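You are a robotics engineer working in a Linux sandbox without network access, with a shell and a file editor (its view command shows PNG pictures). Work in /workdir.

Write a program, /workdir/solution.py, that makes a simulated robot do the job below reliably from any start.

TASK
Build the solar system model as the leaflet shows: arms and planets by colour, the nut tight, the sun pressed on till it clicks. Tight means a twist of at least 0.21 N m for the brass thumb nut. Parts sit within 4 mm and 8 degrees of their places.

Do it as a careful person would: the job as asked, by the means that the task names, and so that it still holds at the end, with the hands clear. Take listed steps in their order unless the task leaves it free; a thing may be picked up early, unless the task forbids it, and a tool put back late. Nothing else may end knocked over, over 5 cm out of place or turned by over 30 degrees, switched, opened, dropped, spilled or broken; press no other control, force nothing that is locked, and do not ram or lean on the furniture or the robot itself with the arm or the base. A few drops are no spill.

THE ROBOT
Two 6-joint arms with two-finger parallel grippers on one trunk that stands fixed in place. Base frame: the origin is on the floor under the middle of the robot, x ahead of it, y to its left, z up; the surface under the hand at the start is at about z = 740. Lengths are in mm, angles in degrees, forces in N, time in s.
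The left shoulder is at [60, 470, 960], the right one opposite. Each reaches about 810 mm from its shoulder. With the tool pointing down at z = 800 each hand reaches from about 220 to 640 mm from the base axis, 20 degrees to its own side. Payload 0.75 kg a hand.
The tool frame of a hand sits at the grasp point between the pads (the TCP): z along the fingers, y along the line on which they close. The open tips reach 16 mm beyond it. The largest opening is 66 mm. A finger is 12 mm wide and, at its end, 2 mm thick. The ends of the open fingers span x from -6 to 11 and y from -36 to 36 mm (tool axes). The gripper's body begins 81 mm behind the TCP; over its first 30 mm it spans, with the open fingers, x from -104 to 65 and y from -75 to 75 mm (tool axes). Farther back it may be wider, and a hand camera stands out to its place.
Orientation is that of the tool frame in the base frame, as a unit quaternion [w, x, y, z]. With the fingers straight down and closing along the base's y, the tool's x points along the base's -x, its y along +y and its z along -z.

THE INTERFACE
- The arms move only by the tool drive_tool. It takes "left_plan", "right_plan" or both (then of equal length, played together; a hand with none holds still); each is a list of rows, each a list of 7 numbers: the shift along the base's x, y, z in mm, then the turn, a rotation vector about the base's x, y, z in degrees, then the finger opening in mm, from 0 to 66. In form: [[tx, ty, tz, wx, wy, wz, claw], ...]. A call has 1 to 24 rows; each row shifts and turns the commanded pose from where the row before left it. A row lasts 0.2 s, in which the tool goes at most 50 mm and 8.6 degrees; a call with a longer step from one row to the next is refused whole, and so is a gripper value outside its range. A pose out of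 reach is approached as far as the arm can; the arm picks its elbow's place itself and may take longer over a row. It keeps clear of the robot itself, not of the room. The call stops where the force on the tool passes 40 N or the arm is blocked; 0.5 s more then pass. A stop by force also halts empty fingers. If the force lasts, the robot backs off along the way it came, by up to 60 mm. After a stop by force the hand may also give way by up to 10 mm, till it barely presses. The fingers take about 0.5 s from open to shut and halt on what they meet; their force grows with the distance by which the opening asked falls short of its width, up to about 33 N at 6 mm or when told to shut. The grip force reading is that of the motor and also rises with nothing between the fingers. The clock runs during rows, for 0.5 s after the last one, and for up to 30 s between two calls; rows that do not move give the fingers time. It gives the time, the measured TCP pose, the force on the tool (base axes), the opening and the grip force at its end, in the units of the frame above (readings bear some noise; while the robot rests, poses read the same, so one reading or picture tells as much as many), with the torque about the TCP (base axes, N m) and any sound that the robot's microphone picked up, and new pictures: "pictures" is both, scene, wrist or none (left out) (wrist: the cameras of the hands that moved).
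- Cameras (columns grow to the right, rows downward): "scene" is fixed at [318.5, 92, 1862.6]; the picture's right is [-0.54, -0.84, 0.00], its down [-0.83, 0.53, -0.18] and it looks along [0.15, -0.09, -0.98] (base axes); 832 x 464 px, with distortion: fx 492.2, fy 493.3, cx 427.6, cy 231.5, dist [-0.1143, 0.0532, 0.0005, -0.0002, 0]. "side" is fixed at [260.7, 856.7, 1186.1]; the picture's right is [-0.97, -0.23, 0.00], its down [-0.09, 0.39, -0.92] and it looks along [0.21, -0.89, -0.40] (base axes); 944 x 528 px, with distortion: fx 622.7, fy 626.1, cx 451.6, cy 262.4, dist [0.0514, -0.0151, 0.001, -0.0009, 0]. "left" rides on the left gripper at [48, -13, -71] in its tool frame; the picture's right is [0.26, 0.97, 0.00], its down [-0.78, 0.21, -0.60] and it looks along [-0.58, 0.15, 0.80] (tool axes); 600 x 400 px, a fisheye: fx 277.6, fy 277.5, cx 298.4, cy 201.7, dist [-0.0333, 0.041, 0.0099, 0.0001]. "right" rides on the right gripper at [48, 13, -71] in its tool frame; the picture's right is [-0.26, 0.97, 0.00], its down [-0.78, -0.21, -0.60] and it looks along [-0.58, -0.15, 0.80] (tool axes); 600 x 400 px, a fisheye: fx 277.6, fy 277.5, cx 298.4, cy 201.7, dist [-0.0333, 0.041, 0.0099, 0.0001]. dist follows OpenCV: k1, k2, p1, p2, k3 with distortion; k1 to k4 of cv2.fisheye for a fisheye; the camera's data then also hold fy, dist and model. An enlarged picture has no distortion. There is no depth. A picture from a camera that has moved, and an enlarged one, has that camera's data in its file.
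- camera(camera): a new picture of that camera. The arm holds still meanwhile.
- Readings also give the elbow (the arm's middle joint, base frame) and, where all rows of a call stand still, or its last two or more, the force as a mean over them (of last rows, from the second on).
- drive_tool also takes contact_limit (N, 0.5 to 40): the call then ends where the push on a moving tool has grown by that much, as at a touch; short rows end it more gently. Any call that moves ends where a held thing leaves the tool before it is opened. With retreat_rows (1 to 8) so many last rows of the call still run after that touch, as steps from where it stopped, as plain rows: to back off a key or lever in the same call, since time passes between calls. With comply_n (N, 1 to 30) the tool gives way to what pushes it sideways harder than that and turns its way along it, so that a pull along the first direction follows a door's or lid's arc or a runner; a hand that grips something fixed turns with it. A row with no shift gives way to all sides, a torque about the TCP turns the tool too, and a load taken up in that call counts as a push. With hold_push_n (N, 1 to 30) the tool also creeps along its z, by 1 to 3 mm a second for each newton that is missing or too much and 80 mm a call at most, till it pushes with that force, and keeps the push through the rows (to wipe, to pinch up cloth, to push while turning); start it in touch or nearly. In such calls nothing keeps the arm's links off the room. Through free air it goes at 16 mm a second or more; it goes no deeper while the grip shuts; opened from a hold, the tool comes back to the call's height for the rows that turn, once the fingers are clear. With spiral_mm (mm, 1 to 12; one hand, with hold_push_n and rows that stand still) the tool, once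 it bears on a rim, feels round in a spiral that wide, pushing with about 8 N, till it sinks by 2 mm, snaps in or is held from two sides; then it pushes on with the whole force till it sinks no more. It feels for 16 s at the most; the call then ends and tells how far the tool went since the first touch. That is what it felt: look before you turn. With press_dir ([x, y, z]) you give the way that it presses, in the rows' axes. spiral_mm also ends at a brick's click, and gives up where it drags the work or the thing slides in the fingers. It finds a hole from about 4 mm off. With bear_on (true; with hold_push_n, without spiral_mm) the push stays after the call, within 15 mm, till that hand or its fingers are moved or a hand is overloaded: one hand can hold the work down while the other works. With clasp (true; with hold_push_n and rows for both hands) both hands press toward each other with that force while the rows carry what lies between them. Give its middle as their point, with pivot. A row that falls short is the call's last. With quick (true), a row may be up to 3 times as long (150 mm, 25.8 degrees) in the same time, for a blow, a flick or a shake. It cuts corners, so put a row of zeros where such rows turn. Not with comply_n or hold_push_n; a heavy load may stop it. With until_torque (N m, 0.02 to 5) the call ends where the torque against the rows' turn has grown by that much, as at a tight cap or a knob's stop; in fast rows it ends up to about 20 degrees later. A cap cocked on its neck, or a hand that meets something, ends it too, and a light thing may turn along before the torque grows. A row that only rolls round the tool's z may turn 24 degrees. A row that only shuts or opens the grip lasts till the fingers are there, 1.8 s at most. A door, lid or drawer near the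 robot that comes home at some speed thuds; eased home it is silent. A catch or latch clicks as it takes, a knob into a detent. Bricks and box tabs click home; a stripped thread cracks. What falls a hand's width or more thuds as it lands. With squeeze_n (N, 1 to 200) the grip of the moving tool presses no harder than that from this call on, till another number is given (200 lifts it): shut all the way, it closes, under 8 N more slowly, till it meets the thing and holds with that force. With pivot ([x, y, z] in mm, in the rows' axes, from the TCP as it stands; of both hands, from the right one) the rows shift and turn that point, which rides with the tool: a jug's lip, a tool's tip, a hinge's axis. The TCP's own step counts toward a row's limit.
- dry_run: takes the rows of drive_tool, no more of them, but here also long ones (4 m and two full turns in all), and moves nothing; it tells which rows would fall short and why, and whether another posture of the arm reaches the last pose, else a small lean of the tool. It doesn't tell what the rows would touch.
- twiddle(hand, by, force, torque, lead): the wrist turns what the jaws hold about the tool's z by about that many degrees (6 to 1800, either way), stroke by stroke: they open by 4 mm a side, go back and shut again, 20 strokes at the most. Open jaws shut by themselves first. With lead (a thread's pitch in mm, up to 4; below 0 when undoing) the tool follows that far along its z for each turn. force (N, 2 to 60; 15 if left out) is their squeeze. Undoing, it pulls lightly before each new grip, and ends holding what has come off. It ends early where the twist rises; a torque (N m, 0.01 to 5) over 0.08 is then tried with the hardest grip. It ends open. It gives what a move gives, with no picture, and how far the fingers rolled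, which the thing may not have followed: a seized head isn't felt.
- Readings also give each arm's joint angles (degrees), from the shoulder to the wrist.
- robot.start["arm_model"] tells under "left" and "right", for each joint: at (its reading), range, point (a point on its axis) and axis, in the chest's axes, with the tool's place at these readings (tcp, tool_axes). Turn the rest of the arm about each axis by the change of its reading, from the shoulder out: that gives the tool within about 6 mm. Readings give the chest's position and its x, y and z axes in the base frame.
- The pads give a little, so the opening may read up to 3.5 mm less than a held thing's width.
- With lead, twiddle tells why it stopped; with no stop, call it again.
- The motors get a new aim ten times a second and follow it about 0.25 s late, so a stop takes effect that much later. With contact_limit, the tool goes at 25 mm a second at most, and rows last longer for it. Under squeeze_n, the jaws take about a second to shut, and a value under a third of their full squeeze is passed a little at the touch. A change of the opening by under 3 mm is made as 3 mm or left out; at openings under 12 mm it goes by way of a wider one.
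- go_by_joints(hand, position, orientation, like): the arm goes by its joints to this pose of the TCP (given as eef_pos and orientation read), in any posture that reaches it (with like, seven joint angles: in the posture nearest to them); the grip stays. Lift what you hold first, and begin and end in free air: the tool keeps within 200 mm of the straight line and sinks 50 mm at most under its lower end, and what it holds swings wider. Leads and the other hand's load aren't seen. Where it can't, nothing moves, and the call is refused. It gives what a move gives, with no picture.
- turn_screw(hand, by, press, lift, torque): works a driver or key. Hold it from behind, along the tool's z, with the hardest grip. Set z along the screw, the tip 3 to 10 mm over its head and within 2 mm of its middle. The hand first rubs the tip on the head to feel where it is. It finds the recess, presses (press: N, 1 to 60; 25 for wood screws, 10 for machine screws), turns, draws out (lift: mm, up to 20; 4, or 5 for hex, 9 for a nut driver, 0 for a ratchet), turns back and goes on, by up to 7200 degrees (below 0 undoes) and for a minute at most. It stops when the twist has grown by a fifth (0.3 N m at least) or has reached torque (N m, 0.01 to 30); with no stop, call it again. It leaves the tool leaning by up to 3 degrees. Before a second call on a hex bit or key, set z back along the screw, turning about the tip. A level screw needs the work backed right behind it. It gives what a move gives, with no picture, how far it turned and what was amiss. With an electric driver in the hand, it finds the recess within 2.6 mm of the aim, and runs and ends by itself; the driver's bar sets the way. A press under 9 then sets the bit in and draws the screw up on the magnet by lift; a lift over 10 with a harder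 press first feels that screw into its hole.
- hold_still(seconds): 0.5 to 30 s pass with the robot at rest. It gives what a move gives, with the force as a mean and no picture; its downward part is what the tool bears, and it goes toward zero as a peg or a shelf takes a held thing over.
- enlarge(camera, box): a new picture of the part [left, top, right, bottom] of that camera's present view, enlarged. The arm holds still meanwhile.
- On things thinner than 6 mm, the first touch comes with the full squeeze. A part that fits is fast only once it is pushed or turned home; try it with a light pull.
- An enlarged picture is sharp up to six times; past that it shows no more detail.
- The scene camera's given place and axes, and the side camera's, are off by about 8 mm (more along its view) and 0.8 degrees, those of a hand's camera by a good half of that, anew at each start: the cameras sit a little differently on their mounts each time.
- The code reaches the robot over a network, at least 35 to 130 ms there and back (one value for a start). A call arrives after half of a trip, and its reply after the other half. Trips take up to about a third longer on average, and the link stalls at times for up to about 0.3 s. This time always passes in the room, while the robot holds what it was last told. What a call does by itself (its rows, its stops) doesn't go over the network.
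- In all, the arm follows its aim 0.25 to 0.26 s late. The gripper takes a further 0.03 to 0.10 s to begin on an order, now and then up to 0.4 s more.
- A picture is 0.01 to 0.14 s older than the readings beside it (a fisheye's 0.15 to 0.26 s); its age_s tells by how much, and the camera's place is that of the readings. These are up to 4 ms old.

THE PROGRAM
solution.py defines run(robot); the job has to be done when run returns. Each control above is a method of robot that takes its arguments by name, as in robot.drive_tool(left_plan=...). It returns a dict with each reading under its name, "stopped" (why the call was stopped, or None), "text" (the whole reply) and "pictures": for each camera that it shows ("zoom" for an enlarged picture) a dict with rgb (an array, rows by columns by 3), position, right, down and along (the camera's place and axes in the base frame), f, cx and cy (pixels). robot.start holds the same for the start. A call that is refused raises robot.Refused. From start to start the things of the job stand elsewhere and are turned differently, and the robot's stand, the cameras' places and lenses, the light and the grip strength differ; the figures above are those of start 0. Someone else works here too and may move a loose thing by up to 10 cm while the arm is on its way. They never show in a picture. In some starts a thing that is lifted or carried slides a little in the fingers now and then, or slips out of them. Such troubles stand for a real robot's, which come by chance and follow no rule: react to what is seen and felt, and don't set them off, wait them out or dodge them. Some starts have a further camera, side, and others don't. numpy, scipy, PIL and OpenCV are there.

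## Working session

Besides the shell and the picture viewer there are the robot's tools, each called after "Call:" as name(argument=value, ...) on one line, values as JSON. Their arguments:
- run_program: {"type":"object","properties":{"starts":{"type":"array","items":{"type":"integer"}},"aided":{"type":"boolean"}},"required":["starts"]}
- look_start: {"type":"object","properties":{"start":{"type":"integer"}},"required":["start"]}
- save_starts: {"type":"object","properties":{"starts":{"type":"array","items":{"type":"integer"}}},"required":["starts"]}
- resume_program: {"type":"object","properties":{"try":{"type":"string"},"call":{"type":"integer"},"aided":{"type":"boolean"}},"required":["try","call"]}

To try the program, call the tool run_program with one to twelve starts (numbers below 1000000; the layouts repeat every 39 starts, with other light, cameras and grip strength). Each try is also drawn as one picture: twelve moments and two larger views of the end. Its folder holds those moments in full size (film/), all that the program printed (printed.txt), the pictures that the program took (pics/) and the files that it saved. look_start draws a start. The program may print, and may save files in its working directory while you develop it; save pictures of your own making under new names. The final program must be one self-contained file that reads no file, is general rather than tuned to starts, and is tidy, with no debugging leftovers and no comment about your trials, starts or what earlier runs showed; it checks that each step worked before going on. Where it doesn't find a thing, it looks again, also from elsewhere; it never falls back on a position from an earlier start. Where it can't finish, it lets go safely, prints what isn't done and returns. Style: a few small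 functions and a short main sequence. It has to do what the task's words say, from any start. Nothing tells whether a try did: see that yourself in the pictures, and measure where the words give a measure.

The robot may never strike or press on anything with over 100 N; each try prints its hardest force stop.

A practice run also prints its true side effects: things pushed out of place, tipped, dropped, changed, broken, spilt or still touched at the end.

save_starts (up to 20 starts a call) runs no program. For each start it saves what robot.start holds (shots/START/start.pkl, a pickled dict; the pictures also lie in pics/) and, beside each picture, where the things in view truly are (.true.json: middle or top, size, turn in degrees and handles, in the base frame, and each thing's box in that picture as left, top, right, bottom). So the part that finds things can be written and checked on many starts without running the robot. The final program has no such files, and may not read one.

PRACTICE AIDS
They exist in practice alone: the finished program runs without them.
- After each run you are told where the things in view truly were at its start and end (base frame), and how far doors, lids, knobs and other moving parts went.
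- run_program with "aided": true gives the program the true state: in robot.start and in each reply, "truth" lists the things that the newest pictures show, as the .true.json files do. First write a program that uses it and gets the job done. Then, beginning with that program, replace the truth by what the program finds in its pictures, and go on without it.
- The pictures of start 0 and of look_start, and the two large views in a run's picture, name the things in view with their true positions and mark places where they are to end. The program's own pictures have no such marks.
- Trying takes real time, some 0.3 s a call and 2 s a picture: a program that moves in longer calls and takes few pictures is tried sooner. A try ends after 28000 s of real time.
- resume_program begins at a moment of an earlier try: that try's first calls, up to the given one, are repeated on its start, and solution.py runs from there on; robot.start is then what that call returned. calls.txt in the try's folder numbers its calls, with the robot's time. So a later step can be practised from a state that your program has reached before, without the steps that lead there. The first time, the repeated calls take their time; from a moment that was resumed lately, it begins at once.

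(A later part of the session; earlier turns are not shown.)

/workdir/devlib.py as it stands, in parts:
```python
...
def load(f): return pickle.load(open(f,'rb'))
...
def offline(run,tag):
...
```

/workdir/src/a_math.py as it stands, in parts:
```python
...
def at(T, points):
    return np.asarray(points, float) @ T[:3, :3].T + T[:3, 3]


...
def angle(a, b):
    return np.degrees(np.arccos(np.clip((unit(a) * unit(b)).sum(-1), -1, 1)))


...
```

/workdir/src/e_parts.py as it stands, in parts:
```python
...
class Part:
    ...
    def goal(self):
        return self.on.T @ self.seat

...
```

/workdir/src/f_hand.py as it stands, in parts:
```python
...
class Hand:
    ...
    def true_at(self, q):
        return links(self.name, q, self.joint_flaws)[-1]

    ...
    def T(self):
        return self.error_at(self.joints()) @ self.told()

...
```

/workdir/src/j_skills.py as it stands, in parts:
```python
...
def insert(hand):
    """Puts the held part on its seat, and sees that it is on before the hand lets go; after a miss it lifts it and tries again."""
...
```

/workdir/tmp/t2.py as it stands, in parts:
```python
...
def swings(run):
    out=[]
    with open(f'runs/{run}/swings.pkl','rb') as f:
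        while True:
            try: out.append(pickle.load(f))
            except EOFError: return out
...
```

Call:
run_program(starts=[92,202,62,64,66,65,29,30,31,32,33])

```text
start 92: the program ran to its end; ended at 2421 s after 1095 calls; force stops 0; side effects: none; picture: runs/046_start92/film.png
truly, at the start (base frame, mm): solar system base middle [520.0, 78.0, 794.0], turned -105.0 degrees; mercury arm middle [407.0, 507.0, 757.0], turned 10.0 degrees; venus arm middle [563.0, 536.0, 758.0], turned -104.0 degrees; earth arm middle [318.0, 264.0, 756.0], turned -72.0 degrees; mars arm middle [529.0, 408.0, 757.0], turned -180.0 degrees; jupiter arm middle [478.0, 484.0, 771.0], turned -84.0 degrees; saturn arm middle [368.0, 498.0, 758.0], turned -91.0 degrees; uranus arm middle [566.0, 375.0, 771.0], turned -84.0 degrees; neptune arm middle [412.0, 368.0, 771.0], turned -84.0 degrees; mercury ball middle [426.0, -259.0, 767.0], turned 92.0 degrees; venus ball middle [506.0, -231.0, 770.0], turned -75.0 degrees; earth ball middle [555.0, -238.0, 771.0], turned 10.0 degrees; mars ball middle [323.0, -87.0, 758.0], turned -2.0 degrees; jupiter ball middle [336.0, -247.0, 781.0], turned -15.0 degrees; saturn ball middle [287.0, 53.0, 766.0], turned -85.0 degrees; uranus ball middle [397.0, -321.0, 774.0], turned -150.0 degrees
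truly, at the end (base frame, mm): solar system base middle [325.0, -10.0, 794.0], turned -98.0 degrees; mercury arm middle [313.0, 40.0, 784.0], turned 104.0 degrees; venus arm middle [275.0, 20.0, 784.0], turned 149.0 degrees; earth arm middle [262.0, -26.0, 784.0], turned -166.0 degrees; mars arm middle [289.0, -71.0, 784.0], turned -120.0 degrees; jupiter arm middle [346.0, -85.0, 784.0], turned -73.0 degrees; saturn arm middle [400.0, -54.0, 784.0], turned -31.0 degrees; uranus arm middle [417.0, 14.0, 784.0], turned 14.0 degrees; neptune arm middle [377.0, 79.0, 784.0], turned 59.0 degrees; mercury ball middle [426.0, -259.0, 767.0], turned 92.0 degrees; venus ball middle [506.0, -231.0, 770.0], turned -75.0 degrees; earth ball middle [555.0, -238.0, 771.0], turned 10.0 degrees; mars ball middle [448.0, -187.0, 769.0], turned -139.0 degrees; jupiter ball middle [336.0, -247.0, 781.0], turned -15.0 degrees; saturn ball middle [474.0, 241.0, 758.0], turned -8.0 degrees; uranus ball middle [397.0, -321.0, 774.0], turned -150.0 degrees
The model is not finished, because no hand gets at the sun from above.
Not fitted: mercury, venus, earth, mars, jupiter, saturn, uranus, neptune, ring
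Not made fast: sun

start 202: the program ran to its end; ended at 3482 s after 1685 calls; force stops 0; side effects: none; picture: runs/046_start202/film.png
truly, at the start (base frame, mm): solar system base middle [502.0, -17.0, 794.0], turned 18.0 degrees; mercury arm middle [455.0, 396.0, 749.0], turned -4.0 degrees; venus arm middle [565.0, 300.0, 757.0], turned 103.0 degrees; earth arm middle [332.0, 205.0, 757.0], turned -109.0 degrees; mars arm middle [471.0, 208.0, 757.0], turned 5.0 degrees; jupiter arm middle [519.0, 315.0, 771.0], turned -88.0 degrees; saturn arm middle [328.0, 265.0, 757.0], turned 33.0 degrees; uranus arm middle [601.0, 201.0, 771.0], turned -88.0 degrees; neptune arm middle [466.0, 147.0, 757.0], turned -32.0 degrees; mercury ball middle [469.0, -471.0, 767.0], turned 75.0 degrees; venus ball middle [449.0, -348.0, 770.0], turned -149.0 degrees; earth ball middle [605.0, -388.0, 771.0], turned 10.0 degrees; mars ball middle [366.0, -164.0, 758.0], turned -76.0 degrees; jupiter ball middle [372.0, -332.0, 781.0], turned 18.0 degrees; saturn ball middle [427.0, -226.0, 766.0], turned 104.0 degrees; uranus ball middle [418.0, -444.0, 774.0], turned 52.0 degrees
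truly, at the end (base frame, mm): solar system base middle [385.0, -74.0, 794.0], turned 21.0 degrees; mercury arm middle [348.0, -110.0, 784.0], turned -136.0 degrees; venus arm middle [384.0, -132.0, 784.0], turned -91.0 degrees; earth arm middle [429.0, -121.0, 784.0], turned -46.0 degrees; mars arm middle [456.0, -75.0, 784.0], turned 0.0 degrees; jupiter arm middle [441.0, -19.0, 784.0], turned 44.0 degrees; saturn arm middle [387.0, 12.0, 784.0], turned 88.0 degrees; uranus arm middle [320.0, -5.0, 784.0], turned 133.0 degrees; neptune arm middle [282.0, -73.0, 784.0], turned 180.0 degrees; mercury ball middle [333.0, -124.0, 806.0], turned -122.0 degrees; venus ball middle [383.0, -159.0, 809.0], turned 123.0 degrees; earth ball middle [452.0, -145.0, 810.0], turned 67.0 degrees; mars ball middle [496.0, -74.0, 808.0], turned 173.0 degrees; jupiter ball middle [475.0, 14.0, 820.0], turned -65.0 degrees; saturn ball middle [389.0, 68.0, 816.0], turned -42.0 degrees; uranus ball middle [276.0, 41.0, 813.0], turned -2.0 degrees
The model is built.

start 62: the program ran to its end; ended at 3748 s after 1833 calls; force stops 0; side effects: none; picture: runs/046_start62/film.png
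truly, at the start (base frame, mm): solar system base middle [529.0, -30.0, 794.0], turned -12.0 degrees; mercury arm middle [405.0, 333.0, 757.0], turned 80.0 degrees; venus arm middle [617.0, 391.0, 753.0], turned 144.0 degrees; earth arm middle [374.0, 131.0, 757.0], turned 169.0 degrees; mars arm middle [500.0, 165.0, 757.0], turned 63.0 degrees; jupiter arm middle [498.0, 275.0, 757.0], turned 79.0 degrees; saturn arm middle [319.0, 341.0, 755.0], turned -28.0 degrees; uranus arm middle [595.0, 194.0, 771.0], turned -86.0 degrees; neptune arm middle [441.0, 191.0, 771.0], turned -86.0 degrees; mercury ball middle [510.0, -382.0, 767.0], turned 130.0 degrees; venus ball middle [565.0, -370.0, 770.0], turned -173.0 degrees; earth ball middle [605.0, -388.0, 771.0], turned 10.0 degrees; mars ball middle [344.0, -231.0, 758.0], turned -49.0 degrees; jupiter ball middle [352.0, -381.0, 781.0], turned -95.0 degrees; saturn ball middle [364.0, -164.0, 766.0], turned -73.0 degrees; uranus ball middle [413.0, -433.0, 774.0], turned 83.0 degrees
truly, at the end (base frame, mm): solar system base middle [408.0, -105.0, 794.0], turned -14.0 degrees; mercury arm middle [356.0, -113.0, 784.0], turned -171.0 degrees; venus arm middle [373.0, -152.0, 784.0], turned -126.0 degrees; earth arm middle [418.0, -169.0, 784.0], turned -80.0 degrees; mars arm middle [465.0, -147.0, 784.0], turned -36.0 degrees; jupiter arm middle [486.0, -93.0, 784.0], turned 9.0 degrees; saturn arm middle [458.0, -36.0, 784.0], turned 54.0 degrees; uranus arm middle [394.0, -12.0, 784.0], turned 98.0 degrees; neptune arm middle [325.0, -45.0, 784.0], turned 144.0 degrees; mercury ball middle [336.0, -116.0, 806.0], turned -173.0 degrees; venus ball middle [358.0, -173.0, 809.0], turned -4.0 degrees;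 earth ball middle [424.0, -202.0, 810.0], turned 11.0 degrees; mars ball middle [497.0, -171.0, 808.0], turned -142.0 degrees; jupiter ball middle [533.0, -85.0, 820.0], turned 153.0 degrees; saturn ball middle [491.0, 10.0, 816.0], turned -107.0 degrees; uranus ball middle [384.0, 51.0, 813.0], turned -90.0 degrees
The model is built.

start 64: the program ran to its end; ended at 3290 s after 1599 calls; force stops 0; side effects: none; picture: runs/046_start64/film.png
truly, at the start (base frame, mm): solar system base middle [492.0, -146.0, 794.0], turned -8.0 degrees; mercury arm middle [401.0, 282.0, 757.0], turned 3.0 degrees; venus arm middle [613.0, 263.0, 757.0], turned -105.0 degrees; earth arm middle [312.0, 153.0, 757.0], turned -103.0 degrees; mars arm middle [547.0, 83.0, 757.0], turned 140.0 degrees; jupiter arm middle [518.0, 203.0, 757.0], turned 41.0 degrees; saturn arm middle [283.0, 306.0, 753.0], turned 96.0 degrees; uranus arm middle [591.0, 153.0, 771.0], turned -83.0 degrees; neptune arm middle [405.0, 185.0, 757.0], turned -39.0 degrees; mercury ball middle [414.0, -466.0, 767.0], turned -97.0 degrees; venus ball middle [459.0, -407.0, 770.0], turned 80.0 degrees; earth ball middle [555.0, -405.0, 771.0], turned 64.0 degrees; mars ball middle [421.0, -348.0, 769.0], turned -20.0 degrees; jupiter ball middle [315.0, -413.0, 781.0], turned -72.0 degrees; saturn ball middle [336.0, -297.0, 766.0], turned 4.0 degrees; uranus ball middle [402.0, -421.0, 774.0], turned -167.0 degrees
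truly, at the end (base frame, mm): solar system base middle [370.0, -70.0, 794.0], turned -9.0 degrees; mercury arm middle [320.0, -83.0, 784.0], turned -164.0 degrees; venus arm middle [341.0, -120.0, 784.0], turned -119.0 degrees; earth arm middle [386.0, -132.0, 784.0], turned -75.0 degrees; mars arm middle [431.0, -107.0, 784.0], turned -31.0 degrees; jupiter arm middle [446.0, -51.0, 784.0], turned 13.0 degrees; saturn arm middle [415.0, 5.0, 784.0], turned 59.0 degrees; uranus arm middle [348.0, 22.0, 784.0], turned 103.0 degrees; neptune arm middle [282.0, -17.0, 784.0], turned 150.0 degrees; mercury ball middle [300.0, -88.0, 806.0], turned 1.0 degrees; venus ball middle [328.0, -143.0, 809.0], turned -5.0 degrees; earth ball middle [394.0, -164.0, 810.0], turned 105.0 degrees; mars ball middle [465.0, -127.0, 808.0], turned -140.0 degrees; jupiter ball middle [493.0, -40.0, 820.0], turned 153.0 degrees; saturn ball middle [443.0, 52.0, 816.0], turned -116.0 degrees; uranus ball middle [334.0, 85.0, 813.0], turned -17.0 degrees
The model is built.

start 66: the program ran to its end; ended at 3681 s after 1797 calls; force stops 0; side effects: none; picture: runs/046_start66/film.png
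truly, at the start (base frame, mm): solar system base middle [498.0, -31.0, 794.0], turned -27.0 degrees; mercury arm middle [397.0, 364.0, 771.0], turned 1.0 degrees; venus arm middle [595.0, 429.0, 746.0], turned -18.0 degrees; earth arm middle [373.0, 195.0, 757.0], turned 99.0 degrees; mars arm middle [508.0, 192.0, 757.0], turned 131.0 degrees; jupiter arm middle [478.0, 355.0, 771.0], turned -91.0 degrees; saturn arm middle [337.0, 346.0, 757.0], turned 144.0 degrees; uranus arm middle [572.0, 314.0, 757.0], turned 4.0 degrees; neptune arm middle [399.0, 247.0, 771.0], turned -91.0 degrees; mercury ball middle [468.0, -283.0, 767.0], turned -176.0 degrees; venus ball middle [564.0, -321.0, 770.0], turned -12.0 degrees; earth ball middle [413.0, -338.0, 771.0], turned 86.0 degrees; mars ball middle [351.0, -242.0, 769.0], turned 156.0 degrees; jupiter ball middle [354.0, -318.0, 781.0], turned 68.0 degrees; saturn ball middle [505.0, -125.0, 765.0], turned -41.0 degrees; uranus ball middle [402.0, -394.0, 774.0], turned -121.0 degrees
truly, at the end (base frame, mm): solar system base middle [318.0, -59.0, 794.0], turned -44.0 degrees; mercury arm middle [270.0, -40.0, 784.0], turned 158.0 degrees; venus arm middle [265.0, -83.0, 784.0], turned -155.0 degrees; earth arm middle [293.0, -119.0, 784.0], turned -112.0 degrees; mars arm middle [346.0, -125.0, 784.0], turned -66.0 degrees; jupiter arm middle [391.0, -89.0, 784.0], turned -22.0 degrees; saturn arm middle [398.0, -26.0, 784.0], turned 23.0 degrees; uranus arm middle [355.0, 28.0, 784.0], turned 67.0 degrees; neptune arm middle [278.0, 36.0, 784.0], turned 112.0 degrees; mercury ball middle [251.0, -32.0, 806.0], turned -89.0 degrees; venus ball middle [240.0, -94.0, 809.0], turned 92.0 degrees; earth ball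 middle [281.0, -150.0, 810.0], turned -146.0 degrees; mars ball middle [362.0, -161.0, 808.0], turned -163.0 degrees; jupiter ball middle [435.0, -107.0, 820.0], turned 118.0 degrees; saturn ball middle [449.0, -4.0, 816.0], turned 84.0 degrees; uranus ball middle [379.0, 87.0, 813.0], turned 42.0 degrees
The model is built.

start 65: the program ran to its end; ended at 3962 s after 1958 calls; force stops 0; side effects: none; picture: runs/046_start65/film.png
truly, at the start (base frame, mm): solar system base middle [550.0, -1.0, 794.0], turned -106.0 degrees; mercury arm middle [433.0, 476.0, 758.0], turned -35.0 degrees; venus arm middle [649.0, 486.0, 746.0], turned 168.0 degrees; earth arm middle [374.0, 267.0, 757.0], turned -125.0 degrees; mars arm middle [524.0, 282.0, 757.0], turned -10.0 degrees; jupiter arm middle [481.0, 524.0, 746.0], turned 10.0 degrees; saturn arm middle [328.0, 462.0, 757.0], turned 58.0 degrees; uranus arm middle [642.0, 294.0, 758.0], turned -176.0 degrees; neptune arm middle [411.0, 252.0, 757.0], turned 79.0 degrees; mercury ball middle [508.0, -211.0, 767.0], turned 76.0 degrees; venus ball middle [531.0, -275.0, 770.0], turned -43.0 degrees; earth ball middle [607.0, -262.0, 771.0], turned -174.0 degrees; mars ball middle [383.0, -67.0, 758.0], turned -27.0 degrees; jupiter ball middle [394.0, -270.0, 781.0], turned 76.0 degrees; saturn ball middle [352.0, -123.0, 766.0], turned -170.0 degrees; uranus ball middle [480.0, -269.0, 774.0], turned -143.0 degrees
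truly, at the end (base frame, mm): solar system base middle [357.0, -64.0, 794.0], turned -100.0 degrees; mercury arm middle [346.0, -14.0, 784.0], turned 102.0 degrees; venus arm middle [308.0, -33.0, 784.0], turned 147.0 degrees; earth arm middle [294.0, -78.0, 784.0], turned -167.0 degrees; mars arm middle [319.0, -124.0, 784.0], turned -123.0 degrees; jupiter arm middle [374.0, -141.0, 784.0], turned -77.0 degrees; saturn arm middle [430.0, -111.0, 784.0], turned -33.0 degrees; uranus arm middle [450.0, -44.0, 784.0], turned 12.0 degrees; neptune arm middle [413.0, 22.0, 784.0], turned 57.0 degrees; mercury ball middle [342.0, 6.0, 806.0], turned -3.0 degrees; venus ball middle [286.0, -17.0, 809.0], turned 3.0 degrees; earth ball middle [261.0, -86.0, 810.0], turned -38.0 degrees; mars ball middle [297.0, -157.0, 808.0], turned -90.0 degrees; jupiter ball middle [385.0, -187.0, 820.0], turned -1.0 degrees; saturn ball middle [476.0, -141.0, 816.0], turned 20.0 degrees; uranus ball middle [512.0, -30.0, 813.0], turned -41.0 degrees
The model is built.

start 29: the program ran to its end; ended at 1921 s after 674 calls; force stops 0; side effects: none; picture: runs/046_start29/film.png
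truly, at the start (base frame, mm): solar system base middle [551.0, -36.0, 794.0], turned 2.0 degrees; mercury arm middle [430.0, 389.0, 757.0], turned 28.0 degrees; venus arm middle [637.0, 394.0, 757.0], turned -30.0 degrees; earth arm middle [343.0, 294.0, 757.0], turned -114.0 degrees; mars arm middle [495.0, 190.0, 757.0], turned 67.0 degrees; jupiter arm middle [498.0, 419.0, 757.0], turned 178.0 degrees; saturn arm middle [378.0, 414.0, 757.0], turned -86.0 degrees; uranus arm middle [571.0, 309.0, 757.0], turned 59.0 degrees; neptune arm middle [452.0, 260.0, 771.0], turned -85.0 degrees; mercury ball middle [467.0, -281.0, 767.0], turned 140.0 degrees; venus ball middle [549.0, -327.0, 770.0], turned -117.0 degrees; earth ball middle [605.0, -338.0, 771.0], turned 10.0 degrees; mars ball middle [400.0, -187.0, 758.0], turned 123.0 degrees; jupiter ball middle [430.0, -346.0, 781.0], turned 142.0 degrees; saturn ball middle [384.0, -254.0, 777.0], turned 21.0 degrees; uranus ball middle [447.0, -421.0, 774.0], turned -150.0 degrees
truly, at the end (base frame, mm): solar system base middle [392.0, -29.0, 794.0], turned -4.0 degrees; mercury arm middle [430.0, 389.0, 757.0], turned 28.0 degrees; venus arm middle [365.0, -82.0, 783.0], turned -116.0 degrees; earth arm middle [413.0, -91.0, 783.0], turned -71.0 degrees; mars arm middle [456.0, -60.0, 783.0], turned -26.0 degrees; jupiter arm middle [499.0, 419.0, 757.0], turned 178.0 degrees; saturn arm middle [379.0, 414.0, 757.0], turned -86.0 degrees; uranus arm middle [571.0, 309.0, 757.0], turned 59.0 degrees; neptune arm middle [452.0, 260.0, 771.0], turned -85.0 degrees; mercury ball middle [467.0, -281.0, 767.0], turned 140.0 degrees; venus ball middle [549.0, -327.0, 770.0], turned -117.0 degrees; earth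 ball middle [605.0, -338.0, 771.0], turned 10.0 degrees; mars ball middle [400.0, -187.0, 758.0], turned 123.0 degrees; jupiter ball middle [430.0, -346.0, 781.0], turned 142.0 degrees; saturn ball middle [384.0, -254.0, 777.0], turned 21.0 degrees; uranus ball middle [447.0, -421.0, 774.0], turned -150.0 degrees
The model is not finished, because no hand can take the mercury arm out of the way.
Not fitted: mercury arm, mercury, venus, earth, mars, jupiter arm, jupiter, saturn arm, saturn, uranus arm, uranus, neptune arm, neptune, sun, clamp disc, nut, ring
Not made fast: sun, nut

start 30: the program ran to its end; ended at 3100 s after 1511 calls; force stops 0; side effects: none; picture: runs/046_start30/film.png
truly, at the start (base frame, mm): solar system base middle [522.0, -54.0, 794.0], turned -160.0 degrees; mercury arm middle [433.0, 339.0, 771.0], turned -92.0 degrees; venus arm middle [610.0, 372.0, 758.0], turned -162.0 degrees; earth arm middle [315.0, 208.0, 757.0], turned -118.0 degrees; mars arm middle [503.0, 169.0, 771.0], turned -92.0 degrees; jupiter arm middle [509.0, 309.0, 771.0], turned -92.0 degrees; saturn arm middle [333.0, 355.0, 758.0], turned -55.0 degrees; uranus arm middle [638.0, 210.0, 758.0], turned -129.0 degrees; neptune arm middle [461.0, 259.0, 757.0], turned -112.0 degrees; mercury ball middle [512.0, -397.0, 767.0], turned 124.0 degrees; venus ball middle [421.0, -330.0, 770.0], turned -4.0 degrees; earth ball middle [618.0, -388.0, 771.0], turned 9.0 degrees; mars ball middle [514.0, -243.0, 758.0], turned 128.0 degrees; jupiter ball middle [364.0, -400.0, 781.0], turned 71.0 degrees; saturn ball middle [368.0, -203.0, 766.0], turned -34.0 degrees; uranus ball middle [458.0, -468.0, 774.0], turned -151.0 degrees
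truly, at the end (base frame, mm): solar system base middle [353.0, -59.0, 794.0], turned -155.0 degrees; mercury arm middle [388.0, -21.0, 784.0], turned 48.0 degrees; venus arm middle [349.0, -1.0, 784.0], turned 95.0 degrees; earth arm middle [305.0, -15.0, 784.0], turned 136.0 degrees; mars arm middle [282.0, -63.0, 784.0], turned -177.0 degrees; jupiter arm middle [299.0, -117.0, 784.0], turned -133.0 degrees; saturn arm middle [358.0, -146.0, 784.0], turned -86.0 degrees; uranus arm middle [423.0, -123.0, 784.0], turned -42.0 degrees; neptune arm middle [455.0, -55.0, 784.0], turned 2.0 degrees; mercury ball middle [402.0, -6.0, 806.0], turned -82.0 degrees; venus ball middle [348.0, 26.0, 809.0], turned 148.0 degrees; earth ball middle [281.0, 7.0, 810.0], turned 21.0 degrees; mars ball middle [242.0, -65.0, 808.0], turned -178.0 degrees; jupiter ball middle [267.0, -152.0, 820.0], turned 106.0 degrees; saturn ball middle [361.0, -201.0, 816.0], turned 35.0 degrees; uranus ball middle [470.0, -166.0, 813.0], turned 120.0 degrees
The model is built.

start 31: the program ran to its end; ended at 3463 s after 1712 calls; force stops 0; side effects: none; picture: runs/046_start31/film.png
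truly, at the start (base frame, mm): solar system base middle [385.0, 41.0, 794.0], turned 161.0 degrees; mercury arm middle [361.0, 458.0, 758.0], turned -109.0 degrees; venus arm middle [512.0, 476.0, 757.0], turned 14.0 degrees; earth arm middle [340.0, 239.0, 757.0], turned 153.0 degrees; mars arm middle [484.0, 276.0, 771.0], turned -85.0 degrees; jupiter arm middle [453.0, 406.0, 757.0], turned 45.0 degrees; saturn arm middle [282.0, 425.0, 757.0], turned -117.0 degrees; uranus arm middle [611.0, 351.0, 758.0], turned 89.0 degrees; neptune arm middle [449.0, 312.0, 757.0], turned -41.0 degrees; mercury ball middle [574.0, -240.0, 767.0], turned -82.0 degrees; venus ball middle [523.0, -246.0, 770.0], turned 105.0 degrees; earth ball middle [316.0, -249.0, 771.0], turned 98.0 degrees; mars ball middle [290.0, -99.0, 758.0], turned -72.0 degrees; jupiter ball middle [337.0, -316.0, 781.0], turned -91.0 degrees; saturn ball middle [389.0, -124.0, 766.0], turned 109.0 degrees; uranus ball middle [397.0, -371.0, 774.0], turned -150.0 degrees
truly, at the end (base frame, mm): solar system base middle [374.0, -42.0, 794.0], turned 137.0 degrees; mercury arm middle [422.0, -62.0, 784.0], turned -24.0 degrees; venus arm middle [427.0, -18.0, 784.0], turned 24.0 degrees; earth arm middle [397.0, 18.0, 784.0], turned 70.0 degrees; mars arm middle [345.0, 23.0, 784.0], turned 114.0 degrees; jupiter arm middle [301.0, -15.0, 784.0], turned 160.0 degrees; saturn arm middle [296.0, -80.0, 784.0], turned -154.0 degrees; uranus arm middle [341.0, -131.0, 784.0], turned -111.0 degrees; neptune arm middle [417.0, -136.0, 784.0], turned -66.0 degrees; mercury ball middle [441.0, -70.0, 806.0], turned -21.0 degrees; venus ball middle [452.0, -7.0, 809.0], turned 133.0 degrees; earth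 ball middle [409.0, 50.0, 810.0], turned 36.0 degrees; mars ball middle [329.0, 59.0, 808.0], turned 131.0 degrees; jupiter ball middle [256.0, 1.0, 820.0], turned 26.0 degrees; saturn ball middle [246.0, -104.0, 816.0], turned -26.0 degrees; uranus ball middle [319.0, -190.0, 813.0], turned 93.0 degrees
The model is built.

start 32: the program ran to its end; ended at 3735 s after 1811 calls; force stops 0; side effects: none; picture: runs/046_start32/film.png
truly, at the start (base frame, mm): solar system base middle [445.0, -27.0, 794.0], turned 175.0 degrees; mercury arm middle [417.0, 363.0, 757.0], turned 87.0 degrees; venus arm middle [652.0, 292.0, 757.0], turned 117.0 degrees; earth arm middle [319.0, 204.0, 755.0], turned 0.0 degrees; mars arm middle [484.0, 176.0, 757.0], turned -90.0 degrees; jupiter arm middle [583.0, 305.0, 757.0], turned -82.0 degrees; saturn arm middle [356.0, 239.0, 757.0], turned -176.0 degrees; uranus arm middle [577.0, 240.0, 757.0], turned -7.0 degrees; neptune arm middle [455.0, 206.0, 771.0], turned -94.0 degrees; mercury ball middle [457.0, -405.0, 767.0], turned 15.0 degrees; venus ball middle [513.0, -361.0, 770.0], turned -7.0 degrees; earth ball middle [447.0, -335.0, 771.0], turned -124.0 degrees; mars ball middle [336.0, -298.0, 769.0], turned 126.0 degrees; jupiter ball middle [368.0, -388.0, 781.0], turned 110.0 degrees; saturn ball middle [397.0, -219.0, 766.0], turned -155.0 degrees; uranus ball middle [457.0, -450.0, 774.0], turned -109.0 degrees
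truly, at the end (base frame, mm): solar system base middle [374.0, -83.0, 794.0], turned 163.0 degrees; mercury arm middle [425.0, -77.0, 784.0], turned 8.0 degrees; venus arm middle [412.0, -38.0, 784.0], turned 50.0 degrees; earth arm middle [368.0, -19.0, 784.0], turned 94.0 degrees; mars arm middle [319.0, -38.0, 784.0], turned 141.0 degrees; jupiter arm middle [296.0, -90.0, 784.0], turned -175.0 degrees; saturn arm middle [317.0, -148.0, 784.0], turned -131.0 degrees; uranus arm middle [383.0, -177.0, 784.0], turned -85.0 degrees; neptune arm middle [454.0, -148.0, 784.0], turned -39.0 degrees; mercury ball middle [446.0, -75.0, 806.0], turned 142.0 degrees; venus ball middle [429.0, -18.0, 809.0], turned 42.0 degrees; earth ball middle [366.0, 15.0, 810.0], turned -127.0 degrees; mars ball middle [288.0, -13.0, 808.0], turned -56.0 degrees; jupiter ball middle [248.0, -94.0, 820.0], turned 96.0 degrees; saturn ball middle [281.0, -190.0, 816.0], turned 15.0 degrees; uranus ball middle [390.0, -240.0, 813.0], turned -106.0 degrees
The model is built.

start 33: the program ran to its end; ended at 2435 s after 940 calls; force stops 0; side effects: none; picture: runs/046_start33/film.png
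truly, at the start (base frame, mm): solar system base middle [539.0, -72.0, 794.0], turned 177.0 degrees; mercury arm middle [507.0, 345.0, 758.0], turned -88.0 degrees; venus arm middle [615.0, 300.0, 757.0], turned 78.0 degrees; earth arm middle [413.0, 126.0, 757.0], turned 8.0 degrees; mars arm middle [625.0, 136.0, 757.0], turned -88.0 degrees; jupiter arm middle [567.0, 299.0, 771.0], turned -88.0 degrees; saturn arm middle [389.0, 371.0, 754.0], turned -146.0 degrees; uranus arm middle [681.0, 167.0, 757.0], turned 84.0 degrees; neptune arm middle [494.0, 187.0, 771.0], turned -88.0 degrees; mercury ball middle [535.0, -412.0, 767.0], turned -180.0 degrees; venus ball middle [575.0, -370.0, 770.0], turned 18.0 degrees; earth ball middle [637.0, -387.0, 771.0], turned -53.0 degrees; mars ball middle [399.0, -207.0, 758.0], turned -90.0 degrees; jupiter ball middle [476.0, -344.0, 781.0], turned 160.0 degrees; saturn ball middle [564.0, -243.0, 766.0], turned -57.0 degrees; uranus ball middle [497.0, -471.0, 774.0], turned -150.0 degrees
truly, at the end (base frame, mm): solar system base middle [447.0, -91.0, 794.0], turned 175.0 degrees; mercury arm middle [497.0, -75.0, 784.0], turned 18.0 degrees; venus arm middle [474.0, -39.0, 783.0], turned 63.0 degrees; earth arm middle [427.0, -30.0, 783.0], turned 108.0 degrees; mars arm middle [383.0, -59.0, 783.0], turned 153.0 degrees; jupiter arm middle [567.0, 299.0, 771.0], turned -88.0 degrees; saturn arm middle [389.0, 371.0, 754.0], turned -146.0 degrees; uranus arm middle [681.0, 167.0, 757.0], turned 84.0 degrees; neptune arm middle [539.0, -138.0, 781.0], turned -27.0 degrees; mercury ball middle [535.0, -412.0, 767.0], turned -180.0 degrees; venus ball middle [575.0, -370.0, 770.0], turned 18.0 degrees; earth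 ball middle [637.0, -387.0, 771.0], turned -53.0 degrees; mars ball middle [544.0, -310.0, 769.0], turned -82.0 degrees; jupiter ball middle [476.0, -344.0, 781.0], turned 160.0 degrees; saturn ball middle [625.0, -312.0, 777.0], turned -66.0 degrees; uranus ball middle [497.0, -471.0, 774.0], turned -150.0 degrees
The model is not finished, because no hand can take the uranus arm out of the way.
Not fitted: mercury, venus, earth, mars, jupiter arm, jupiter, saturn arm, saturn, uranus arm, uranus, neptune, sun, clamp disc, nut, ring
Not made fast: sun, nut
```

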